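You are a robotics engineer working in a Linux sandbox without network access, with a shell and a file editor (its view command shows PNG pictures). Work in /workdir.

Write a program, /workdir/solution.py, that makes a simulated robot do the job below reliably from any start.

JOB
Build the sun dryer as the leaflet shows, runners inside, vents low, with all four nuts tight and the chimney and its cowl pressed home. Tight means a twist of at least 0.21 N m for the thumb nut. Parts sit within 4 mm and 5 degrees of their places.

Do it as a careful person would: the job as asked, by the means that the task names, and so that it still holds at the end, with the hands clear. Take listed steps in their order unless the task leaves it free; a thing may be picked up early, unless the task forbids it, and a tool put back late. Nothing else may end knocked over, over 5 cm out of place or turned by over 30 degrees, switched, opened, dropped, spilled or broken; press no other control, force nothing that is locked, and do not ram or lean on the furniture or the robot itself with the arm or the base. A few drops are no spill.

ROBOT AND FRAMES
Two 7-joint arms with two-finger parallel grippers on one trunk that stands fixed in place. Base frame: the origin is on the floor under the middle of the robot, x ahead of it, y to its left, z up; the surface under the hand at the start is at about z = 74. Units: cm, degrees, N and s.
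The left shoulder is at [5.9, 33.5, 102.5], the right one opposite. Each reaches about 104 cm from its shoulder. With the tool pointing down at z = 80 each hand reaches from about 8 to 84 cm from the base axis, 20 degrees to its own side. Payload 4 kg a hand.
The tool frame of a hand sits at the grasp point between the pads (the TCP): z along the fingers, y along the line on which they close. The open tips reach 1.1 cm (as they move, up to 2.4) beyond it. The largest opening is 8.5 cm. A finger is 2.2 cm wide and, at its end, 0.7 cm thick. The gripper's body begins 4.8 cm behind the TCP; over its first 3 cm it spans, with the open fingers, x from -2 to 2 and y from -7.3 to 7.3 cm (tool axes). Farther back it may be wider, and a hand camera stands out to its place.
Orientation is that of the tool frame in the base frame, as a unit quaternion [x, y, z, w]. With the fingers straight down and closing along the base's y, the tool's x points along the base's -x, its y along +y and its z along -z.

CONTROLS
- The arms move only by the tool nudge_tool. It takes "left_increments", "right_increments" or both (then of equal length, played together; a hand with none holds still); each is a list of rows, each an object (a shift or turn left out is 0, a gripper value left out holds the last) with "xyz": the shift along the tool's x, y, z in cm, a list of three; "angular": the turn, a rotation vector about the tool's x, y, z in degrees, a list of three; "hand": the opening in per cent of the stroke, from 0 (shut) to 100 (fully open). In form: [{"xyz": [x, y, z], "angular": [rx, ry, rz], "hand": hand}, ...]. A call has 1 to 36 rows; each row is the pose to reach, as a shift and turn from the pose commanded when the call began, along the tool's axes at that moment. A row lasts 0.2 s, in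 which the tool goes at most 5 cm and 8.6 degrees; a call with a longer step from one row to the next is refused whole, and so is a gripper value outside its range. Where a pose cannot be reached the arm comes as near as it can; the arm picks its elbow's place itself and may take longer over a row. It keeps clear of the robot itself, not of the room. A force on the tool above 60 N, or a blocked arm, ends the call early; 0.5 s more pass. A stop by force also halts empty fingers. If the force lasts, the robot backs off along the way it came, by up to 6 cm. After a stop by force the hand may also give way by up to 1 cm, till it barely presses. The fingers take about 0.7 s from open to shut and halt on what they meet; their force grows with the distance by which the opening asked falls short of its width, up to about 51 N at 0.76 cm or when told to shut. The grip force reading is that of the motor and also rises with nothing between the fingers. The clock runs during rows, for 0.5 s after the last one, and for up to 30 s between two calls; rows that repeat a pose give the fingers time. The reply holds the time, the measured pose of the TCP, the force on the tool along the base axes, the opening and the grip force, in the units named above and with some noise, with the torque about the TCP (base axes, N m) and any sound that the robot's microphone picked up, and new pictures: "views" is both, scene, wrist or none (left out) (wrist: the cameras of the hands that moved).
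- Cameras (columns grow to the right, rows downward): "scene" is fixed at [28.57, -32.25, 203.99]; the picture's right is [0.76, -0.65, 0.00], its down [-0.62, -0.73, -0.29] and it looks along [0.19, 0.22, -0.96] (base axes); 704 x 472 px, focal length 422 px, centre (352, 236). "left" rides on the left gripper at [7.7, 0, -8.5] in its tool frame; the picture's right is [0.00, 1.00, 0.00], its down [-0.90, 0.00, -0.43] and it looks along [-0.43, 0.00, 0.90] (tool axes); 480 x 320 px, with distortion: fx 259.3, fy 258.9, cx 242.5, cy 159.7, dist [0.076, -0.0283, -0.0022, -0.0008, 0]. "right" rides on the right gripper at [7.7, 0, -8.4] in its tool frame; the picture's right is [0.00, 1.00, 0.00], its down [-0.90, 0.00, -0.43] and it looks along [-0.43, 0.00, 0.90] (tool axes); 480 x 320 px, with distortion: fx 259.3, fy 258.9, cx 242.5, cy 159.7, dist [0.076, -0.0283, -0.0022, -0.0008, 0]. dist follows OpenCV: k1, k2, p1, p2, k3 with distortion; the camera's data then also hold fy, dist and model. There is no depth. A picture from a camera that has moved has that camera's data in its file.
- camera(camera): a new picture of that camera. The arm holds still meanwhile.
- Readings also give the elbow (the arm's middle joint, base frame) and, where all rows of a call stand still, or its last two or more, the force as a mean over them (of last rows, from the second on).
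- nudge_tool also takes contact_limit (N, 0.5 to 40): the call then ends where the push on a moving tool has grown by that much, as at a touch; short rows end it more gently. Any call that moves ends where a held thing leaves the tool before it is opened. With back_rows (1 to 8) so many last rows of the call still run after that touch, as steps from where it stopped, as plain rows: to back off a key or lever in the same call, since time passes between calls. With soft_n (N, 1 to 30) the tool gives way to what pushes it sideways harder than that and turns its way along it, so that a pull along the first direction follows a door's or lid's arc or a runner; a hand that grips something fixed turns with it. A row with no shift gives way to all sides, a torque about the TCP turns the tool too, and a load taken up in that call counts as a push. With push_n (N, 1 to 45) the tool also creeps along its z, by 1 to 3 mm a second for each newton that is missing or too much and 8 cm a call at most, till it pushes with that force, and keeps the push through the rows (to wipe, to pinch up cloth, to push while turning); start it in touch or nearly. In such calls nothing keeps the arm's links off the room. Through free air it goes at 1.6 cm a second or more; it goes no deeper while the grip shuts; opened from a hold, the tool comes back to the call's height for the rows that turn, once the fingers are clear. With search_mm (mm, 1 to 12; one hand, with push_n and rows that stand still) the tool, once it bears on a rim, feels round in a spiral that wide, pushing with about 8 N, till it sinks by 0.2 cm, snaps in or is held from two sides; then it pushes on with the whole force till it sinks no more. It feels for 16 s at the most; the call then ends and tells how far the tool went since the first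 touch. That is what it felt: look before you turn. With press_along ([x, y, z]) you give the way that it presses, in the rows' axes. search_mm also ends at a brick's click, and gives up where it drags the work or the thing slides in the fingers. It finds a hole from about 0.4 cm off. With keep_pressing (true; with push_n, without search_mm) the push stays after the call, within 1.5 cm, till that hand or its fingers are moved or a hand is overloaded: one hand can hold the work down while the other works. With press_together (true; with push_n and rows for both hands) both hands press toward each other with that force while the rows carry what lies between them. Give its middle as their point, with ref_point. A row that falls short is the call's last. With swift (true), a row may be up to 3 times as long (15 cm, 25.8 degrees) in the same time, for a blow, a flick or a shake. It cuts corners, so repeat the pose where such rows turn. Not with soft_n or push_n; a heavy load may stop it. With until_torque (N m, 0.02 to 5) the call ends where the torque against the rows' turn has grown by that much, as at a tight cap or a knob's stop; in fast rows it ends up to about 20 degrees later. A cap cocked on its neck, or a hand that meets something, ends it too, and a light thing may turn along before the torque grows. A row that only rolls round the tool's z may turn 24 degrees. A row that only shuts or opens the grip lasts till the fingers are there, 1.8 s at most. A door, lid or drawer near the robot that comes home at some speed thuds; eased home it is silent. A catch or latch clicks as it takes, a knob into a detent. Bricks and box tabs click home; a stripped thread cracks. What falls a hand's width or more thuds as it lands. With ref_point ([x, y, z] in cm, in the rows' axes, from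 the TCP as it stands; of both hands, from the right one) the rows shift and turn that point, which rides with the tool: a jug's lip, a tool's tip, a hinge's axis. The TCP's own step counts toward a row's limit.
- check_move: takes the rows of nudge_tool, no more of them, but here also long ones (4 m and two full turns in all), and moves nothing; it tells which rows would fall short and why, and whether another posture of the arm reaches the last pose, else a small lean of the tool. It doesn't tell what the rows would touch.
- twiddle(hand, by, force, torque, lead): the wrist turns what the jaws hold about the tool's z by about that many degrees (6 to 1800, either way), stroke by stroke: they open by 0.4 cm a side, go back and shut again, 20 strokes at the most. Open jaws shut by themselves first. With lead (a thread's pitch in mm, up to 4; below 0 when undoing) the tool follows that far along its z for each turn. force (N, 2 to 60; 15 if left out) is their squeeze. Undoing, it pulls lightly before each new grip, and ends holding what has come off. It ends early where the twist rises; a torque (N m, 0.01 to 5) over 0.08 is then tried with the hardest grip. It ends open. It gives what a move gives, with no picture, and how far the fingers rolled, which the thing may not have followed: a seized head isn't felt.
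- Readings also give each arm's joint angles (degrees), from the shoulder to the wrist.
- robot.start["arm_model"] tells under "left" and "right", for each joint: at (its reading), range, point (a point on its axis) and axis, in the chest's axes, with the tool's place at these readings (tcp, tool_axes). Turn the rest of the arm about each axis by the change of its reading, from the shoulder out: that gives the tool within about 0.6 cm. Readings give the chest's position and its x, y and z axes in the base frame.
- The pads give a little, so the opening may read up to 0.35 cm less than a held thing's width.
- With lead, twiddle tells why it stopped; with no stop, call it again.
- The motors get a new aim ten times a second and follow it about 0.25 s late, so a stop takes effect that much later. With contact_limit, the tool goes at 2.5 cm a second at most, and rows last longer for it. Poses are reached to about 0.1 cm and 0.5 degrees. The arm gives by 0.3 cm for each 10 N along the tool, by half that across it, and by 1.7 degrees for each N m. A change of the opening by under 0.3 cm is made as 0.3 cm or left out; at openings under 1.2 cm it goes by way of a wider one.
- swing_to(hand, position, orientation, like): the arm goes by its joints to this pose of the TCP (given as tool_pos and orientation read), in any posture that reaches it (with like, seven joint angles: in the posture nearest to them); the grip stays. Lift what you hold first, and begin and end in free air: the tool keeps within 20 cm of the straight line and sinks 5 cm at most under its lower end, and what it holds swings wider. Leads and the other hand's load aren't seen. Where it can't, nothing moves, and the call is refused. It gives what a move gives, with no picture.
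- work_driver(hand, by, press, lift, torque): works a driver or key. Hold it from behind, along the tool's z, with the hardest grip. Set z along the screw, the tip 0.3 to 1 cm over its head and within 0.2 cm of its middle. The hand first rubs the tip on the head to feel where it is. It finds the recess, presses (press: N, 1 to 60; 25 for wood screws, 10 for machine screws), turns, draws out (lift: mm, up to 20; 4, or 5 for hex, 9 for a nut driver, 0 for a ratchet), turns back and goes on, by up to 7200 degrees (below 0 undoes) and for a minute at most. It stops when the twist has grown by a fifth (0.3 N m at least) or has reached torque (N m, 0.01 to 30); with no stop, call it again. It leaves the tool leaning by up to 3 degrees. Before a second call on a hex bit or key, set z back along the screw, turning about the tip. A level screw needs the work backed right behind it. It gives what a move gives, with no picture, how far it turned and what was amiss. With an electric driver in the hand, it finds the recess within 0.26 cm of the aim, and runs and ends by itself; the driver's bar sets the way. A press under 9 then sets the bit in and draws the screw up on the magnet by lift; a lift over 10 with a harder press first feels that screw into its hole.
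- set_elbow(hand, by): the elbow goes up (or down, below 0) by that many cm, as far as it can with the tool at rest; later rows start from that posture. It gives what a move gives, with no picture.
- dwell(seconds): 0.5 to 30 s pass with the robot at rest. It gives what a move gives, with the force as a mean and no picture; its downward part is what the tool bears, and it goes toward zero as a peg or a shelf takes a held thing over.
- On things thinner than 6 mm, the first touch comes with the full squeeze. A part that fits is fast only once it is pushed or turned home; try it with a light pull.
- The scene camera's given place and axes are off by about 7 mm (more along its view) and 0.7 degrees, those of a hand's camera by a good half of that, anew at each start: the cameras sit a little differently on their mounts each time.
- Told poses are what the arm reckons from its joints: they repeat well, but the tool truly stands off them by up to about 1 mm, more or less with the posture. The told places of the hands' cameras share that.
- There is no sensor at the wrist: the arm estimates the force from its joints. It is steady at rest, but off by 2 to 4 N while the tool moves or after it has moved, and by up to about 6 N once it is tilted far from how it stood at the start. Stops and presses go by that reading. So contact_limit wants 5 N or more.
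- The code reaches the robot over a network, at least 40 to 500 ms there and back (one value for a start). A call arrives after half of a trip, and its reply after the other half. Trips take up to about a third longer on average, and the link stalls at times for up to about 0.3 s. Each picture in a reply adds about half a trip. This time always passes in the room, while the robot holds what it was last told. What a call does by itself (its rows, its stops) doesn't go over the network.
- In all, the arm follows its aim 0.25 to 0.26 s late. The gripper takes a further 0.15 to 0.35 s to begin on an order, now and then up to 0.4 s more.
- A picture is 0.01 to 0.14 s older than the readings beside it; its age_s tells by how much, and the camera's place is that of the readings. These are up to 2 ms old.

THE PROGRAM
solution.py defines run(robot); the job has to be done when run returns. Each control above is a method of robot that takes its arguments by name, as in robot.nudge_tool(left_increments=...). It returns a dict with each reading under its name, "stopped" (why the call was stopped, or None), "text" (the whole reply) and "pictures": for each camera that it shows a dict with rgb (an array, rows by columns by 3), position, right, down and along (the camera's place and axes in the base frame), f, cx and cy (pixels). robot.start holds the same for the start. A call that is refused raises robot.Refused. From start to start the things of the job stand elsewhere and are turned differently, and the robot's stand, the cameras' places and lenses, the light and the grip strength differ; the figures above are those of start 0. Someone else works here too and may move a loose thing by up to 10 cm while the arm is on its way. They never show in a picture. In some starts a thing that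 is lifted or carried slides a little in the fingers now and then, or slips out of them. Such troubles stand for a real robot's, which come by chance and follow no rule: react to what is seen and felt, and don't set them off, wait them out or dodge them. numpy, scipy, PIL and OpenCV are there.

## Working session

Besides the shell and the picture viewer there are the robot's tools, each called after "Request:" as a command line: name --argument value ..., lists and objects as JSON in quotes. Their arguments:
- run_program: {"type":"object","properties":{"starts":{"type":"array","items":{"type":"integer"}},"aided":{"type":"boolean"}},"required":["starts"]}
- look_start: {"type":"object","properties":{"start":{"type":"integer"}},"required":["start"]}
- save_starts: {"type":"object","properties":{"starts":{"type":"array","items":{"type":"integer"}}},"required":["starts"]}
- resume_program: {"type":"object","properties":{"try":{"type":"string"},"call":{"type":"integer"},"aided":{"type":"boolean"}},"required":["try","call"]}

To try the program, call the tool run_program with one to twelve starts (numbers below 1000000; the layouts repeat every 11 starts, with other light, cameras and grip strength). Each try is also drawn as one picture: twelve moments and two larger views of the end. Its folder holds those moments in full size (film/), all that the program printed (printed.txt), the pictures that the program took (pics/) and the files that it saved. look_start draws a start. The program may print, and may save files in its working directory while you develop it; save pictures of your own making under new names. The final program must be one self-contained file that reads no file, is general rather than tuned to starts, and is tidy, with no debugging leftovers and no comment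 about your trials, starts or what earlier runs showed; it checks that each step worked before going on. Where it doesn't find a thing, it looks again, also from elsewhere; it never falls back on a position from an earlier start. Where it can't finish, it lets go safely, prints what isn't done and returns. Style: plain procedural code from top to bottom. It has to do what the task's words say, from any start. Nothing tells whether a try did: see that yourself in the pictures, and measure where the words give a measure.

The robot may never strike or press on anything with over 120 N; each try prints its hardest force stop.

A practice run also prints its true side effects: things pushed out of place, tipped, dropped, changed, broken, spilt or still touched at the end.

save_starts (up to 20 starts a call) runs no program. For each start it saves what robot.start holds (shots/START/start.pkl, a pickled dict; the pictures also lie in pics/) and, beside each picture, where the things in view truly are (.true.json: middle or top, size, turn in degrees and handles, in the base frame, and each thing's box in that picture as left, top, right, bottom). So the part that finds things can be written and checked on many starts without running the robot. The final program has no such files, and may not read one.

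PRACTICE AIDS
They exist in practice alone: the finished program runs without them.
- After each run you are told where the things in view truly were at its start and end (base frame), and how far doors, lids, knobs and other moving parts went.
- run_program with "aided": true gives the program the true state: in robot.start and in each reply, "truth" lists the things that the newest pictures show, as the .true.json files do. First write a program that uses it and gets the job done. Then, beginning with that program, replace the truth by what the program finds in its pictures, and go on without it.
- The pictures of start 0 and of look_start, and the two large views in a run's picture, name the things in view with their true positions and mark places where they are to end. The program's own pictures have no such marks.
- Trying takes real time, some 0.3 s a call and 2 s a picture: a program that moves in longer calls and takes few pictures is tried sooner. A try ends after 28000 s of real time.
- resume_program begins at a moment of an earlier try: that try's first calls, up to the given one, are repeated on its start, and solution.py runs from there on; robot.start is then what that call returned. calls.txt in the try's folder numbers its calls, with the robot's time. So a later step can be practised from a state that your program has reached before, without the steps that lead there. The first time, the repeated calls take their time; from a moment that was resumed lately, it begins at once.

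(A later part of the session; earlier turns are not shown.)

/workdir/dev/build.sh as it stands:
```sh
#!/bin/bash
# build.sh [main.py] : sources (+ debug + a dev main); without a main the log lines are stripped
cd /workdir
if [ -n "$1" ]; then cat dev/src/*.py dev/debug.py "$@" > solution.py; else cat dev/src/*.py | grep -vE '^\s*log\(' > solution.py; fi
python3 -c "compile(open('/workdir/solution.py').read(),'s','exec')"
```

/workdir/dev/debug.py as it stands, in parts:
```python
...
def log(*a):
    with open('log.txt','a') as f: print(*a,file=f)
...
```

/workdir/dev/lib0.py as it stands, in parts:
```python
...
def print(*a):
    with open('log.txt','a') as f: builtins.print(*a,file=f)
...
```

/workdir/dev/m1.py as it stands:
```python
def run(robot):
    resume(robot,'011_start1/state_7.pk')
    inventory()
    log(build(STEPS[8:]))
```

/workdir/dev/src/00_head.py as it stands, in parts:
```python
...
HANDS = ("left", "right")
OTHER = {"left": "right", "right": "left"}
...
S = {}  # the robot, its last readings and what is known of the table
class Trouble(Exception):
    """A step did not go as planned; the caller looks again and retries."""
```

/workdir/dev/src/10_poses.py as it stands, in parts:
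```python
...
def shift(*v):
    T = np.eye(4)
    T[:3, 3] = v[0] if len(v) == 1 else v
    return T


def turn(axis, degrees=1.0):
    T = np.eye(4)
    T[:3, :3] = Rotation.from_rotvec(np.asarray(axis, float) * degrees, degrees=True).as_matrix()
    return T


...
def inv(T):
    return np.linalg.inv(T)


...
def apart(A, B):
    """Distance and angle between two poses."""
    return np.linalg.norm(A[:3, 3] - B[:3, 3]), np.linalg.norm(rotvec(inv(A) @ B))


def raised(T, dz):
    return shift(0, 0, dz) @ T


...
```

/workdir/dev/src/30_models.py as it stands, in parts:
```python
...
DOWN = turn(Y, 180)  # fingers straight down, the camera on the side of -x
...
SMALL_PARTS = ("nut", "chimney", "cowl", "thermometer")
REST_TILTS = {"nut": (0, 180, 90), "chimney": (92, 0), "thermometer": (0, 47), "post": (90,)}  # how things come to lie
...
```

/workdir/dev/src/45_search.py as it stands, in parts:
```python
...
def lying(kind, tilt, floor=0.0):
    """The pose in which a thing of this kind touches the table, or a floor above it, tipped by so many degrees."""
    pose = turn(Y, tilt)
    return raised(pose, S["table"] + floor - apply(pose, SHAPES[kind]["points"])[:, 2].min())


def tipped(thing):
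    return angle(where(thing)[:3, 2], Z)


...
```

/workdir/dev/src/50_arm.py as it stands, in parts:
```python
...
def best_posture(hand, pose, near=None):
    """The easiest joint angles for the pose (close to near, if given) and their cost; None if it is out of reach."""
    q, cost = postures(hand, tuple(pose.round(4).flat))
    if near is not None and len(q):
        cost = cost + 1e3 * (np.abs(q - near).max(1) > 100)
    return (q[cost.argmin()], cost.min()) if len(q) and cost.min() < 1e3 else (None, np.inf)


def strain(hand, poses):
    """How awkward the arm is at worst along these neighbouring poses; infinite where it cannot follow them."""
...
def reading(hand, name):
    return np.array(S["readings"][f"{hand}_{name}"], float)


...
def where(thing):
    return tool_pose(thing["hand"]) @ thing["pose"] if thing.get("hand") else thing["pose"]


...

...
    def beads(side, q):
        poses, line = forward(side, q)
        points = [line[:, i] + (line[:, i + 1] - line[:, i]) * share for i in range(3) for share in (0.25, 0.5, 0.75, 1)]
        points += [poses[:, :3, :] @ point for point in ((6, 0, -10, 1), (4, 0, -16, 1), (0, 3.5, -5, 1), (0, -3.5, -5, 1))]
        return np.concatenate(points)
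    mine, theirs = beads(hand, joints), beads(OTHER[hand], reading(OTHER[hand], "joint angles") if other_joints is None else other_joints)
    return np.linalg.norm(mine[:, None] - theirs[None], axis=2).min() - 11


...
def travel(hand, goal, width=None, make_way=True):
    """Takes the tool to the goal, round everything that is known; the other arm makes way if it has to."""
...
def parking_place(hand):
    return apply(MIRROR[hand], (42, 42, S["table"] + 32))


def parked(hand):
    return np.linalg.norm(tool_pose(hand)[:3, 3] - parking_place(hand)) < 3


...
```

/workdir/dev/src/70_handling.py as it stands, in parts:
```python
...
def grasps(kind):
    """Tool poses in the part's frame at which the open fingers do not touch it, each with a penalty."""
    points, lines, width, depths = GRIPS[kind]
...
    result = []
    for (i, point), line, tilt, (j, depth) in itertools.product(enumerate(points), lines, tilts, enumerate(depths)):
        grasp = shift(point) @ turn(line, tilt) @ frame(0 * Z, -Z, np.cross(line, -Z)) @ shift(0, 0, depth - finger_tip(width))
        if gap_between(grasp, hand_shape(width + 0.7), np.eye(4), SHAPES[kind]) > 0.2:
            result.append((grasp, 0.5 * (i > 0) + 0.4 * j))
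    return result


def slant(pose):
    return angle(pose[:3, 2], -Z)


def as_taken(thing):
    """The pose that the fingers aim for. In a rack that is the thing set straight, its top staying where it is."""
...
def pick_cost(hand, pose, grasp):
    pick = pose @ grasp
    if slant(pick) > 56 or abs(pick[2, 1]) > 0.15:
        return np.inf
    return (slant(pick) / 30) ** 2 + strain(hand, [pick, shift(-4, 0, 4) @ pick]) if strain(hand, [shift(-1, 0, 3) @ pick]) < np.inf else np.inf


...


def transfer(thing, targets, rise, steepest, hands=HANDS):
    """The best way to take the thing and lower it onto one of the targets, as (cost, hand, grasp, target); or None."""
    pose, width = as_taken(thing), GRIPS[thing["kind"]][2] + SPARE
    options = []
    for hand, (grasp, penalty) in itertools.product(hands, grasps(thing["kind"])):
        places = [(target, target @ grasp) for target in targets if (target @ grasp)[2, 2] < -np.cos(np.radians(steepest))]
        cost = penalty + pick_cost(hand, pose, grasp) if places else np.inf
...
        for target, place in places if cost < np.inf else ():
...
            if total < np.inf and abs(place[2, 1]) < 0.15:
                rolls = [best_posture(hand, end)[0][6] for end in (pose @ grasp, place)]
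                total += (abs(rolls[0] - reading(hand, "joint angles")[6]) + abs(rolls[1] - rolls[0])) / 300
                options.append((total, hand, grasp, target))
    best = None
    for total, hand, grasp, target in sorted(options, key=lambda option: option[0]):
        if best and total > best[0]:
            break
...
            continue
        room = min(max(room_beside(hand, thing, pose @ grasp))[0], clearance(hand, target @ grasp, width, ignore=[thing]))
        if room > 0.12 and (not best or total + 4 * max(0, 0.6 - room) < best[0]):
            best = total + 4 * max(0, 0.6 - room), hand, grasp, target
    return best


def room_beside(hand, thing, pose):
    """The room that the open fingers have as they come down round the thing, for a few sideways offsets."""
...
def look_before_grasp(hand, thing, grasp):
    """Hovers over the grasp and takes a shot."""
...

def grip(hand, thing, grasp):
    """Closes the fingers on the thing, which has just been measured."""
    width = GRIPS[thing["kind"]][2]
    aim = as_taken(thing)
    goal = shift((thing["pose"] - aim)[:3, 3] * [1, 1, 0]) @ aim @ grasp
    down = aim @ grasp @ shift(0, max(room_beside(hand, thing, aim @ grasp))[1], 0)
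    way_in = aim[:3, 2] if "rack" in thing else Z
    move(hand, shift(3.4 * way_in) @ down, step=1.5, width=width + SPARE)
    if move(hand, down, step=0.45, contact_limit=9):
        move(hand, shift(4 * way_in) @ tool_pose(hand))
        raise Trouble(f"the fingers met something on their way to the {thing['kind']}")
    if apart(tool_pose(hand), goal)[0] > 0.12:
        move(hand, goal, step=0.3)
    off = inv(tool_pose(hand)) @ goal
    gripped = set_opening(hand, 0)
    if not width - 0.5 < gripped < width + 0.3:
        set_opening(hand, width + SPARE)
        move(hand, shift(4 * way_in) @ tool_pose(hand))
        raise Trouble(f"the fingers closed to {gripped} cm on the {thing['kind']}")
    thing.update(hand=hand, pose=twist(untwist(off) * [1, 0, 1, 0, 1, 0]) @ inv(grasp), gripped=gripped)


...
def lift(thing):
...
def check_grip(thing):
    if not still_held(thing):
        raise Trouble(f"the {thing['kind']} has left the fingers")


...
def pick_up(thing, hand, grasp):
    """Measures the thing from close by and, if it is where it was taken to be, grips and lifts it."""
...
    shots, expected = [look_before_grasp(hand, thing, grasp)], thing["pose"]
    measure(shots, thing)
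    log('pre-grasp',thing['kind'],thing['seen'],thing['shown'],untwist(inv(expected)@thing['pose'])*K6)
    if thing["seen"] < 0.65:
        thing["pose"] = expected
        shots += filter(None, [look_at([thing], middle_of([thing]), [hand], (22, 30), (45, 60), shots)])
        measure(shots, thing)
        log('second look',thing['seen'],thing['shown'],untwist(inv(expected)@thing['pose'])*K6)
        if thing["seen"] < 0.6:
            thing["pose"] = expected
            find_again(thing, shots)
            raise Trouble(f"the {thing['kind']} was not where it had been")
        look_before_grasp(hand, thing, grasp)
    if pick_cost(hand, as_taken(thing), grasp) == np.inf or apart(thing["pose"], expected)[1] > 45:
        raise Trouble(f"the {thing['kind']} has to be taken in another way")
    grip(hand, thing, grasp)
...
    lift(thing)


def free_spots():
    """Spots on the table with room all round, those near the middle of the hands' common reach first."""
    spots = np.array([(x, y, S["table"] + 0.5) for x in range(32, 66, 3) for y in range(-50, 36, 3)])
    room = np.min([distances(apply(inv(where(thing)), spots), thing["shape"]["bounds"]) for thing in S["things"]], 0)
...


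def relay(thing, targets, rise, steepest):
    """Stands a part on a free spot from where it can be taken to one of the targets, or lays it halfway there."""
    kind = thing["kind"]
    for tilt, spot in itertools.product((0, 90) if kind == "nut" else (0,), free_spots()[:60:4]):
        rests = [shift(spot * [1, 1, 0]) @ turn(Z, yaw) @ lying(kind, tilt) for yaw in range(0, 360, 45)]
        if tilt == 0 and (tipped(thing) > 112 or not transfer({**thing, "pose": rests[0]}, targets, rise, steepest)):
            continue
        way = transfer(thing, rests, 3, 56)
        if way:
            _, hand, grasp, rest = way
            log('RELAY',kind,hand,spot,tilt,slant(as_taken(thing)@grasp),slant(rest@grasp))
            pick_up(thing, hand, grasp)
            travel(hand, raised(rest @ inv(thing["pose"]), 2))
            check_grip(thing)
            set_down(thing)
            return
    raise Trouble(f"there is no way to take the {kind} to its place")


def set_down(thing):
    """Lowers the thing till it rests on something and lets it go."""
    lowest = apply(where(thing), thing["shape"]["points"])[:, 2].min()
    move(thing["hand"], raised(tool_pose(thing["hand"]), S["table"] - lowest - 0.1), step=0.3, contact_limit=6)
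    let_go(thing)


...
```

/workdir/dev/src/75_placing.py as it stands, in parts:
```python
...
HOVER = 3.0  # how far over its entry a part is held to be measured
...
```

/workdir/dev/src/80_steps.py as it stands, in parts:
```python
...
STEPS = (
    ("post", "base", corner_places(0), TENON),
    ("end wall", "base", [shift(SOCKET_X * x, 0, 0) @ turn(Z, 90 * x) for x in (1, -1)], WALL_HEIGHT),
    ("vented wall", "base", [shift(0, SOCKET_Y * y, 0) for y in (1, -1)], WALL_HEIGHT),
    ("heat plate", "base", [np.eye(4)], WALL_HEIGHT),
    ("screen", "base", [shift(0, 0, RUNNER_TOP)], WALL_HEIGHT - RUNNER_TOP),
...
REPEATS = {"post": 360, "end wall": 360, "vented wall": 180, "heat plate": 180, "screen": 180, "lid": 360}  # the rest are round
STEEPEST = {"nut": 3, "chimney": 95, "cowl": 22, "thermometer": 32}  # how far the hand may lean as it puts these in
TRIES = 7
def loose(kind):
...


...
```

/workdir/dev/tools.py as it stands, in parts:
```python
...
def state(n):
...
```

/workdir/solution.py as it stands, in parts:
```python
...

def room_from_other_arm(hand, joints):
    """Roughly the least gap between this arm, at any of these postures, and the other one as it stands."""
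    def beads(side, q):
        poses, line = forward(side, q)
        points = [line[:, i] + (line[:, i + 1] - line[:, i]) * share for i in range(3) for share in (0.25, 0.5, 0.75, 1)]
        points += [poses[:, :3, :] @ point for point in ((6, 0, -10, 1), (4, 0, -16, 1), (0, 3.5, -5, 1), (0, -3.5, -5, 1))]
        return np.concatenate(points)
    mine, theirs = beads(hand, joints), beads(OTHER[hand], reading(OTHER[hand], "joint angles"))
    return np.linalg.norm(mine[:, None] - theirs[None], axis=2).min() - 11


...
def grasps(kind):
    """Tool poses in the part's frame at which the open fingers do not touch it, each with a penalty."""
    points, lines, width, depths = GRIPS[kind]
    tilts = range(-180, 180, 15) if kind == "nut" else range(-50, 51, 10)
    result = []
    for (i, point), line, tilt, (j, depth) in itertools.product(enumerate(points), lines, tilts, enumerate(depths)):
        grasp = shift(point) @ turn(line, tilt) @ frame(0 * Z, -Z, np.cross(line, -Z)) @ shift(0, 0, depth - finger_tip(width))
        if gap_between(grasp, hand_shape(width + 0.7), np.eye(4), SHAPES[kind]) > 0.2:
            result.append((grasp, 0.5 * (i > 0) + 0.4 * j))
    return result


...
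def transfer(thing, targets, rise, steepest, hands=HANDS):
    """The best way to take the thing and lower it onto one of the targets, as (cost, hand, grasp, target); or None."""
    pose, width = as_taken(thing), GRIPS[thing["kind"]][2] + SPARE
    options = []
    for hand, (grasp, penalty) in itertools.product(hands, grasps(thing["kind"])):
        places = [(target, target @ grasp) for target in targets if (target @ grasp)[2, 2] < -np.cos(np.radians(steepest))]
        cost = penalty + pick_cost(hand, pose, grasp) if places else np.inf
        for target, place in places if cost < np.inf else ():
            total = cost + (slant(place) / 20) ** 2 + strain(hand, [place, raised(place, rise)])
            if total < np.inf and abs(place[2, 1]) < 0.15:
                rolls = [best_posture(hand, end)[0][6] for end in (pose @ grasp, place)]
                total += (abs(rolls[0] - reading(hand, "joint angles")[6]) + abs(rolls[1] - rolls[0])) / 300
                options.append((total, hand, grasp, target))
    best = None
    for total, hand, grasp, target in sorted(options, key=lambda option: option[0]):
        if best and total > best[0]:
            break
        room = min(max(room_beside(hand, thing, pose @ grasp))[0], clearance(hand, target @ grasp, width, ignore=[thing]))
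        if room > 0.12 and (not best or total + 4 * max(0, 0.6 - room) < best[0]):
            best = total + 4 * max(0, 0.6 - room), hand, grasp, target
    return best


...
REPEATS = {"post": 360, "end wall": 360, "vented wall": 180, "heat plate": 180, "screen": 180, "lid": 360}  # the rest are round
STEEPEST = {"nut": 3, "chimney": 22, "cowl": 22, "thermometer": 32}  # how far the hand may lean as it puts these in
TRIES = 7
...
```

```bash
cd /workdir
python3 - <<'EOF'
p='dev/src/70_handling.py'; s=open(p).read()
s=s.replace('''    tilts = range(-180, 180, 15) if kind == "nut" else range(-50, 51, 10)''','''    tilts = {"nut": range(-180, 180, 15), "chimney": range(-100, 101, 10)}.get(kind, range(-50, 51, 10))''')
s=s.replace('''    return (slant(pick) / 30) ** 2 + strain(hand, [pick, shift(-4, 0, 4) @ pick]) if strain(hand, [shift(-1, 0, 3) @ pick]) < np.inf else np.inf
''','''    return (slant(pick) / 30) ** 2 + strain(hand, [pick, shift(-4, 0, 4) @ pick]) if strain(hand, [shift(-1, 0, 3) @ pick]) < np.inf else np.inf


def crosses(hand, pose):
    """Whether the arm would be in the way of the other one at this pose, even with that one parked."""
    joints, _ = best_posture(OTHER[hand], shift(parking_place(OTHER[hand])) @ DOWN)
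    return room_from_other_arm(hand, best_posture(hand, pose)[0], joints) < 6
''')
s=s.replace('''        cost = penalty + pick_cost(hand, pose, grasp) if places else np.inf
''','''        cost = penalty + pick_cost(hand, pose, grasp) if places else np.inf
        cost += 2 * sum(side == hand and apart(tried, grasp)[1] < 25 for side, tried in thing.get("failed", ()))
''')
s=s.replace('''            total = cost + (slant(place) / 20) ** 2 + strain(hand, [place, raised(place, rise)])''','''            total = cost + (slant(place) / (0.4 * max(steepest, 50))) ** 2 + strain(hand, [place, raised(place, rise)])''')
s=s.replace('''        room = min(max(room_beside(hand, thing, pose @ grasp))[0], clearance''','''        if crosses(hand, pose @ grasp) or crosses(hand, target @ grasp):
            continue
        room = min(max(room_beside(hand, thing, pose @ grasp))[0], clearance''')
s=s.replace('''    shots, expected = [look_before_grasp(hand, thing, grasp)], thing["pose"]
''','''    thing["failed"] = thing.get("failed", []) + [(hand, grasp)]
    shots, expected = [look_before_grasp(hand, thing, grasp)], thing["pose"]
''')
s=s.replace('''    grip(hand, thing, grasp)
    lift(thing)
''','''    grip(hand, thing, grasp)
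    thing["failed"].pop()
    lift(thing)
''')
open(p,'w').write(s)
p='dev/src/50_arm.py'; s=open(p).read()
s=s.replace('''def room_from_other_arm(hand, joints):
    """Roughly the least gap between this arm, at any of these postures, and the other one as it stands."""''','''def room_from_other_arm(hand, joints, other_joints=None):
    """Roughly the least gap between this arm, at any of these postures, and the other one, as it stands or as given."""''')
s=s.replace('''beads(OTHER[hand], reading(OTHER[hand], "joint angles"))''','''beads(OTHER[hand], reading(OTHER[hand], "joint angles") if other_joints is None else other_joints)''')
open(p,'w').write(s)
p='dev/src/80_steps.py'; s=open(p).read()
s=s.replace('''"chimney": 22,''','''"chimney": 95,''')
open(p,'w').write(s)
EOF
cat > dev/t.py <<'EOF'
exec(open('/workdir/dev/tools.py').read())
import time
for n in map(int,sys.argv[1:]):
    state(n); B=S['base']['pose']
    print('L',n,B[:2,3])
    hosts={'base':S['base']}
    for kind,hk,places,entry in STEPS:
        for pl in places:
            host=hosts[hk]
            if not loose(kind): print('  no',kind); continue
            if kind in SMALL_PARTS:
                t0=time.time()
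                spins=[host['pose']@pl@turn(Z,y) for y in range(0,360,45)]
                ways=[(w,p) for p in loose(kind) if (w:=transfer(p,spins,entry+HOVER,STEEPEST[kind]))]
                if ways:
                    (c,h,g,tg),t=min(ways,key=lambda c:c[0][0])
                    print('  ',kind,where(t)[:3,3].round(0),'tip %.0f'%tipped(t),h,'%.1f slant %.0f %.0f'%(c,slant(t['pose']@g),slant(tg@g)),'dir',(tg@g)[:2,2].round(1),'q',best_posture(h,tg@g)[0].round(),'%.1fs'%(time.time()-t0))
                else: t=loose(kind)[0]; print('  ',kind,'NO WAY',where(t)[:3,3].round(0),'tip %.0f'%tipped(t),'%.1fs'%(time.time()-t0))
            else: t=loose(kind)[0]
            t.update(pose=host['pose']@pl,placed=True); t.pop('rack',None); hosts[kind]=t
EOF
timeout 560 python3 dev/t.py 0 1 2 3 4 5 > /tmp/a.txt & timeout 560 python3 dev/t.py 6 7 8 9 10 > /tmp/b.txt; wait; cat /tmp/a.txt /tmp/b.txt
```

```text
L 0 [49.221 -9.873]
   nut [25. 11. 74.] tip 0 right 0.3 slant 0 0 dir [0. 0.] q [ 36.  32. -18.  90.  11.  59. 128.] 1.9s
   nut [54. 16. 74.] tip 0 right 0.6 slant 0 0 dir [0. 0.] q [ -7.  19. -28. 113.  11.  50.  23.] 0.6s
   nut [47. 13. 75.] tip 0 right 0.6 slant 0 0 dir [0. 0.] q [  3.  39. -15.  77.  10.  66.  31.] 0.3s
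   nut NO WAY [78. 20. 74.] tip 0 0.0s
   chimney [ 42. -35.  76.] tip 92 left 4.3 slant 32 60 dir [-0.6 -0.7] q [ 22.  67. -11.  41. -48.  90. 111.] 0.6s
   thermometer [35. 16. 74.] tip 0 right 0.8 slant 0 0 dir [0. 0.] q [ 27.  37. -16.  82.  11.  63.  95.] 0.4s
   cowl [ 30. -13.  74.] tip 0 right 0.5 slant 10 10 dir [-0.1  0.1] q [  2.  29. -18.  81.   0.  76. 121.] 0.3s
L 1 [51.402 -8.701]
   nut [25. 13. 74.] tip 0 right 0.3 slant 0 0 dir [-0. -0.] q [ 36.  36. -16.  83.  11.  63. 127.] 6.6s
   nut [46. 14. 74.] tip 0 right 1.5 slant 0 0 dir [-0. -0.] q [ -3.  21. -26. 110.  11.  52. 108.] 3.3s
   nut NO WAY [69.  8. 74.] tip 0 0.1s
   nut [76. 17. 74.] tip 0 left 1.0 slant 0 0 dir [-0. -0.] q [ 22.  48. -13.  58.  10.  75. 101.] 0.1s
   chimney [ 33. -24.  76.] tip 92 left 7.7 slant 2 90 dir [1. 0.] q [  62.   65.  -22.   90.  114.   99. -148.] 0.3s
   thermometer [ 32. -11.  74.] tip 0 left 0.8 slant 0 0 dir [-0. -0.] q [ 29.  42. -14.  72.  10.  68.  90.] 0.6s
   cowl [34. 12. 74.] tip 0 right 0.1 slant 0 0 dir [-0. -0.] q [  8.  27. -19.  83.   9.  71. 108.] 0.2s
L 2 [ 50.023 -14.965]
   nut [42. 14. 74.] tip 0 left 0.3 slant 0 0 dir [ 0. -0.] q [ 34.  33. -17.  89.  11.  60. 126.] 0.5s
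   nut [35.  3. 74.] tip 0 right 0.3 slant 0 0 dir [ 0. -0.] q [-16.  18. -30. 115.  11.  50. 115.] 0.2s
   nut NO WAY [76.  2. 74.] tip 0 0.1s
   nut [75. 11. 74.] tip 0 left 1.4 slant 0 0 dir [ 0. -0.] q [ 28.  52. -12.  51.  10.  78.  97.] 0.1s
   chimney [ 31. -44.  76.] tip 92 right 5.0 slant 32 60 dir [-0.   0.9] q [-36.  44. -22. 100. -45.  69. 136.] 0.2s
   thermometer [ 27. -21.  74.] tip 0 left 0.8 slant 0 0 dir [ 0. -0.] q [ 36.  46. -13.  64.  10.  72.  86.] 0.3s
   cowl [ 25. -33.  74.] tip 0 left 2.0 slant 20 20 dir [ 0.2 -0.2] q [ 47.  44. -13.  55.  14.  62. -15.] 0.1s
L 3 [ 49.81  -14.159]
   nut [34.  6. 74.] tip 0 right 0.2 slant 0 0 dir [-0. -0.] q [ 31.  32. -18.  90.  11.  60. 122.] 1.2s
   nut [68. -3. 74.] tip 0 right 0.7 slant 0 0 dir [-0. -0.] q [-14.  16. -32. 117.  11.  49.  15.] 0.9s
   nut [62. 11. 74.] tip 0 right 0.9 slant 0 0 dir [-0. -0.] q [ -4.  36. -16.  83.  11.  63.  25.] 0.2s
   nut NO WAY [75.  3. 74.] tip 0 0.0s
   chimney [ 31. -12.  76.] tip 92 left 4.8 slant 32 60 dir [-0.1 -0.9] q [ 22.  48. -13.  87. -75.  45. 124.] 0.2s
   thermometer [ 28. -27.  74.] tip 0 left 0.8 slant 0 0 dir [-0. -0.] q [ 35.  46. -13.  64.  10.  72.  93.] 0.3s
   cowl [ 29. -37.  74.] tip 0 left 2.0 slant 20 20 dir [ 0.2 -0.3] q [ 46.  42. -14.  60.  12.  59.  -8.] 0.1s
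L 4 [ 50.003 -14.975]
   nut [25. 14. 74.] tip 0 right 0.2 slant 0 0 dir [-0. -0.] q [ 29.  30. -19.  94.  11.  58. 128.] 0.7s
   nut [62.  8. 74.] tip 0 right 0.4 slant 0 0 dir [-0. -0.] q [-16.  18. -30. 115.  11.  50. 115.] 0.3s
   nut [68.  2. 74.] tip 0 right 0.6 slant 0 0 dir [-0. -0.] q [ -4.  38. -15.  79.  10.  64.  77.] 0.1s
  no nut
   chimney [ 35. -10.  76.] tip 92 left 4.7 slant 32 60 dir [ 0.  -0.9] q [ 24.  47. -14.  90. -83.  39. 127.] 0.2s
   thermometer [26.  3. 74.] tip 0 left 0.7 slant 0 0 dir [-0. -0.] q [ 36.  46. -13.  64.  10.  72. 131.] 0.4s
   cowl [ 31. -21.  74.] tip 0 right 1.1 slant 10 10 dir [-0.1  0.1] q [ -5.  28. -19.  84.   0.  76. 122.] 0.2s
L 5 [ 55.035 -13.426]
   nut [36.  6. 74.] tip 0 right 0.2 slant 0 0 dir [-0.  0.] q [ 30.  36. -16.  83.  10.  63. 131.] 2.5s
   nut [55. 10. 75.] tip 0 right 0.3 slant 0 0 dir [-0.  0.] q [ -8.  23. -24. 107.  11.  53. 114.] 1.9s
   nut [70. -2. 74.] tip 0 right 1.2 slant 0 0 dir [-0.  0.] q [ -1.  44. -14.  67.  10.  70. -14.] 1.8s
   nut NO WAY [76. 12. 74.] tip 0 0.0s
   chimney [ 45. -41.  76.] tip 92 right 6.0 slant 12 80 dir [0. 1.] q [-29.  59. -12.  90. -60.  85. -33.] 6.6s
   thermometer [ 37. -15.  74.] tip 0 right 0.8 slant 0 0 dir [-0.  0.] q [ 21.  41. -14.  73.  10.  67.  98.] 0.6s
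   cowl [ 37. -32.  74.] tip 0 right 0.6 slant 10 10 dir [-0.1  0.1] q [ -1.  34. -16.  72.   0.  80. 121.] 0.2s
L 6 [ 49.331 -15.345]
   nut [34.  5. 74.] tip 0 left 0.5 slant 0 0 dir [0. 0.] q [ 35.  32. -18.  89.  11.  61. 126.] 1.6s
   nut [28.  8. 74.] tip 0 right 0.5 slant 0 0 dir [0. 0.] q [ -18.   17.  -32.  116.   11.   50. -110.] 0.3s
   nut NO WAY [84. -8. 74.] tip 0 0.1s
   nut [71.  3. 74.] tip 0 left 0.7 slant 0 0 dir [0. 0.] q [ 29.  51. -12.  51.  10.  78.  97.] 0.1s
   chimney [ 32. -30.  76.] tip 92 left 4.2 slant 32 60 dir [-0.  -0.9] q [ 25.  47. -14.  91. -83.  39. 127.] 0.6s
   thermometer [38. 11. 74.] tip 1 right 0.7 slant 1 0 dir [0. 0.] q [  20.   34.  -17.   87.   11.   61. -130.] 0.5s
   cowl [ 31. -14.  74.] tip 0 right 0.7 slant 10 10 dir [-0.  -0.2] q [   5.   25.  -21.   89.   18.   74. -121.] 0.4s
L 7 [50.349 -9.427]
   nut [71. 11. 74.] tip 0 left 0.4 slant 0 0 dir [-0.  0.] q [ 27.  29. -19.  96.  11.  57.  86.] 16.1s
   nut [34. -7. 74.] tip 0 right 0.5 slant 0 0 dir [-0.  0.] q [ -5.  19. -28. 113.  11.  51. 106.] 9.3s
   nut [56. 18. 74.] tip 0 right 0.5 slant 0 0 dir [-0.  0.] q [  2.  39. -15.  77.  10.  66. 116.] 8.0s
   nut [44. 10. 75.] tip 0 right 2.6 slant 0 0 dir [-0.  0.] q [ 30.  54. -12.  45.  10.  82.  51.] 16.0s
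   chimney [ 31. -20.  76.] tip 92 right 5.6 slant 42 50 dir [ 0.5 -0.5] q [ 39.  34. -18. 108.  64.  72.  40.] 0.3s
   thermometer [30. 11. 74.] tip 0 right 0.8 slant 0 0 dir [-0.  0.] q [ 27.  39. -15.  77.  10.  65.  92.] 0.4s
   cowl [ 27. -11.  74.] tip 0 left 0.5 slant 10 10 dir [ 0.2 -0. ] q [ 48.  50. -12.  42.  18.  84. 123.] 0.2s
L 8 [50.959 -6.439]
   nut [67. 18. 74.] tip 0 left 0.3 slant 0 0 dir [-0.  0.] q [ 23.  27. -20.  99.  11.  56. 129.] 0.3s
   nut [55. 27. 74.] tip 0 left 0.4 slant 0 0 dir [-0.  0.] q [ 51.  53. -12.  47.  10.  80. 117.] 0.1s
   nut NO WAY [79. 17. 74.] tip 0 0.1s
   nut NO WAY [33. 11. 76.] tip 180 0.0s
   chimney [ 33. -17.  76.] tip 92 left 6.2 slant 12 80 dir [1.  0.1] q [  60.   59.  -23.   93.  107.   91. -147.] 0.1s
   thermometer NO WAY [36.  6. 74.] tip 47 2.2s
   cowl [31. -5. 74.] tip 0 right 0.2 slant 0 0 dir [-0.  0.] q [ 11.  28. -19.  81.   9.  72. 108.] 0.2s
L 9 [ 45.16 -19.46]
   nut [62. -0. 74.] tip 0 right 0.2 slant 0 0 dir [-0.  0.] q [ 24.  22. -24. 108.  11.  52. 129.] 1.9s
   nut [33.  3. 74.] tip 0 right 0.3 slant 0 0 dir [-0.  0.] q [-34.  13. -40. 123.  11.  48. 124.] 0.9s
   nut [62. -8. 74.] tip 0 right 0.7 slant 0 0 dir [-0.  0.] q [-10.  32. -18.  89.  11.  60.  -8.] 0.8s
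   nut NO WAY [73. -4. 74.] tip 0 0.0s
   chimney NO WAY [ 24. -29.  76.] tip 92 7.3s
   thermometer [ 27. -18.  74.] tip 47 right 3.5 slant 47 0 dir [-0.  0.] q [ 15.  27. -20.  99.  11.  55.   8.] 0.4s
   cowl [ 25. -42.  74.] tip 0 right 2.5 slant 20 20 dir [-0.3  0.2] q [-20.  29. -29.  87.  -2.  81. 131.] 0.1s
L 10 [ 55.635 -20.683]
   nut [29. -3. 74.] tip 0 right 0.3 slant 0 0 dir [ 0. -0.] q [  21.   31.  -18.   91.   11.   59. -132.] 0.5s
   nut [36.  1. 74.] tip 0 right 0.3 slant 0 0 dir [ 0. -0.] q [ -19.   23.  -24.  106.   11.   53. -101.] 0.2s
   nut [61.  8. 74.] tip 0 right 0.4 slant 0 0 dir [ 0. -0.] q [ -8.  44. -14.  66.  10.  71. -96.] 0.1s
   nut NO WAY [68.  7. 74.] tip 0 0.0s
   chimney [ 37. -47.  76.] tip 92 right 5.1 slant 22 70 dir [0.  0.9] q [-35.  55. -12.  82. -50.  86. -42.] 0.9s
   thermometer [ 36. -23.  74.] tip 0 right 1.3 slant 0 0 dir [ 0. -0.] q [  13.   38.  -15.   79.   10.   64. -121.] 1.4s
   cowl [ 35. -34.  74.] tip 0 right 1.2 slant 10 10 dir [-0.1  0.1] q [ -8.  34. -16.  72.   1.  81. -51.] 0.2s
```

```bash
cd /workdir; python3 - <<'EOF'
p='dev/src/70_handling.py'; s=open(p).read()
old=s[s.index('def relay('):s.index('def set_down(')]
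new='''def relay(thing, targets, rise, steepest):
    """Lays a part on a free spot from where it can be taken to one of the targets; a nut upside down goes on its side."""
    kind = thing["kind"]
    halfway = kind == "nut" and tipped(thing) > 112
    rest = lying(kind, 90 if halfway else REST_TILTS.get(kind, (0,))[0])
    for spot in free_spots()[:60:4]:
        rests = [shift(spot * [1, 1, 0]) @ turn(Z, yaw) @ rest for yaw in range(0, 360, 45)]
        rests = [pose for pose in rests if transfer({**thing, "pose": pose, "failed": ()}, targets, rise, steepest, halfway)]
        if way := rests and transfer(thing, rests, 3, 56):
            _, hand, grasp, rest = way
            log('RELAY',kind,hand,spot,slant(as_taken(thing)@grasp),slant(rest@grasp))
            pick_up(thing, hand, grasp)
            travel(hand, raised(rest @ inv(thing["pose"]), 2))
            check_grip(thing)
            set_down(thing)
            return
    raise Trouble(f"there is no way to take the {kind} to its place")


'''
new=new.replace('''        rests = [pose for pose in rests if transfer({**thing, "pose": pose, "failed": ()}, targets, rise, steepest, halfway)]
''','''        rests = [pose for pose in rests if halfway or transfer({**thing, "pose": pose, "failed": ()}, targets, rise, steepest)]
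''')
s=s.replace(old,new)
s=s.replace('''{"nut": range(-180, 180, 15), "chimney": range(-100, 101, 10)}.get(kind, range(-50, 51, 10))''','''range(-180, 180, 15) if kind == "nut" else range(-100, 101, 10) if kind in ("post", "chimney") else range(-50, 51, 10)''')
s=s.replace('def transfer(thing, targets, rise, steepest, hands=HANDS):','def transfer(thing, targets, rise, steepest):').replace('itertools.product(hands, grasps(thing["kind"]))','itertools.product(HANDS, grasps(thing["kind"]))')
open(p,'w').write(s)
p='dev/src/80_steps.py'; s=open(p).read()
s=s.replace('''STEEPEST = {"nut": 3,''','''STEEPEST = {"post": 95, "nut": 3,''')
open(p,'w').write(s)
EOF
dev/build.sh dev/m1.py
```

```text
(no output)
```

Request:
resume_program --try "011_start1" --call 249 --aided true

```text
start 1: the program ran to its end; ended at 662 s after 62 calls; force stops 0; side effects: none; picture: runs/017_start1/film.png
truly, at the start (base frame, cm): dryer base middle [51.4, -8.6, 75.2], turned -89.0 degrees; corner post middle [51.9, -29.0, 82.4], turned -90.0 degrees; corner post middle [57.1, -29.1, 82.4], turned -90.0 degrees; corner post middle [62.3, -29.1, 82.4], turned -90.0 degrees; corner post middle [67.5, -29.1, 82.4], turned -90.0 degrees; end wall middle [68.1, -8.4, 80.3], turned 90.0 degrees; vented wall middle [75.5, -8.4, 80.3], turned -90.0 degrees; end wall middle [71.5, -8.4, 80.3], turned 90.0 degrees; vented wall middle [78.9, -8.4, 80.3], turned -90.0 degrees; heat plate middle [65.3, 30.4, 75.4], turned -177.0 degrees; drying screen middle [38.5, -50.2, 75.4], turned -86.0 degrees; drying screen middle [63.9, -53.7, 75.4], turned 110.0 degrees; glazed lid middle [38.6, 35.1, 75.9], turned -86.0 degrees; thermometer middle [32.0, -10.5, 75.7], turned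 -163.0 degrees; thumb nut middle [24.9, 13.3, 74.8], turned -122.0 degrees; thumb nut middle [45.6, 14.2, 74.8], turned 140.0 degrees
truly, at the end (base frame, cm): dryer base middle [51.4, -8.6, 75.2], turned -89.0 degrees; corner post middle [41.9, 4.4, 82.2], turned -89.0 degrees; corner post middle [42.4, -22.0, 82.2], turned 1.0 degrees; corner post middle [60.3, 4.8, 82.2], turned -179.0 degrees; end wall middle [51.1, 4.2, 81.9], turned -179.0 degrees; vented wall middle [60.6, -8.4, 81.9], turned -89.0 degrees; end wall middle [51.6, -21.4, 81.9], turned 1.0 degrees; vented wall middle [42.2, -8.8, 81.9], turned -89.0 degrees; heat plate middle [51.2, -8.5, 77.8], turned 91.0 degrees; drying screen middle [51.3, -8.7, 82.2], turned -88.0 degrees; drying screen middle [51.3, -8.7, 85.0], turned 92.0 degrees; glazed lid middle [51.4, -8.7, 89.3], turned -89.0 degrees; thermometer middle [51.2, -1.0, 88.3], turned -118.0 degrees; thumb nut middle [24.9, 13.3, 74.8], turned -122.0 degrees; thumb nut middle [69.1, 7.8, 74.8], turned 10.0 degrees; thumb nut middle [76.3, 16.8, 74.8], turned -42.0 degrees
the thermometer was not where it had been; trying again
```

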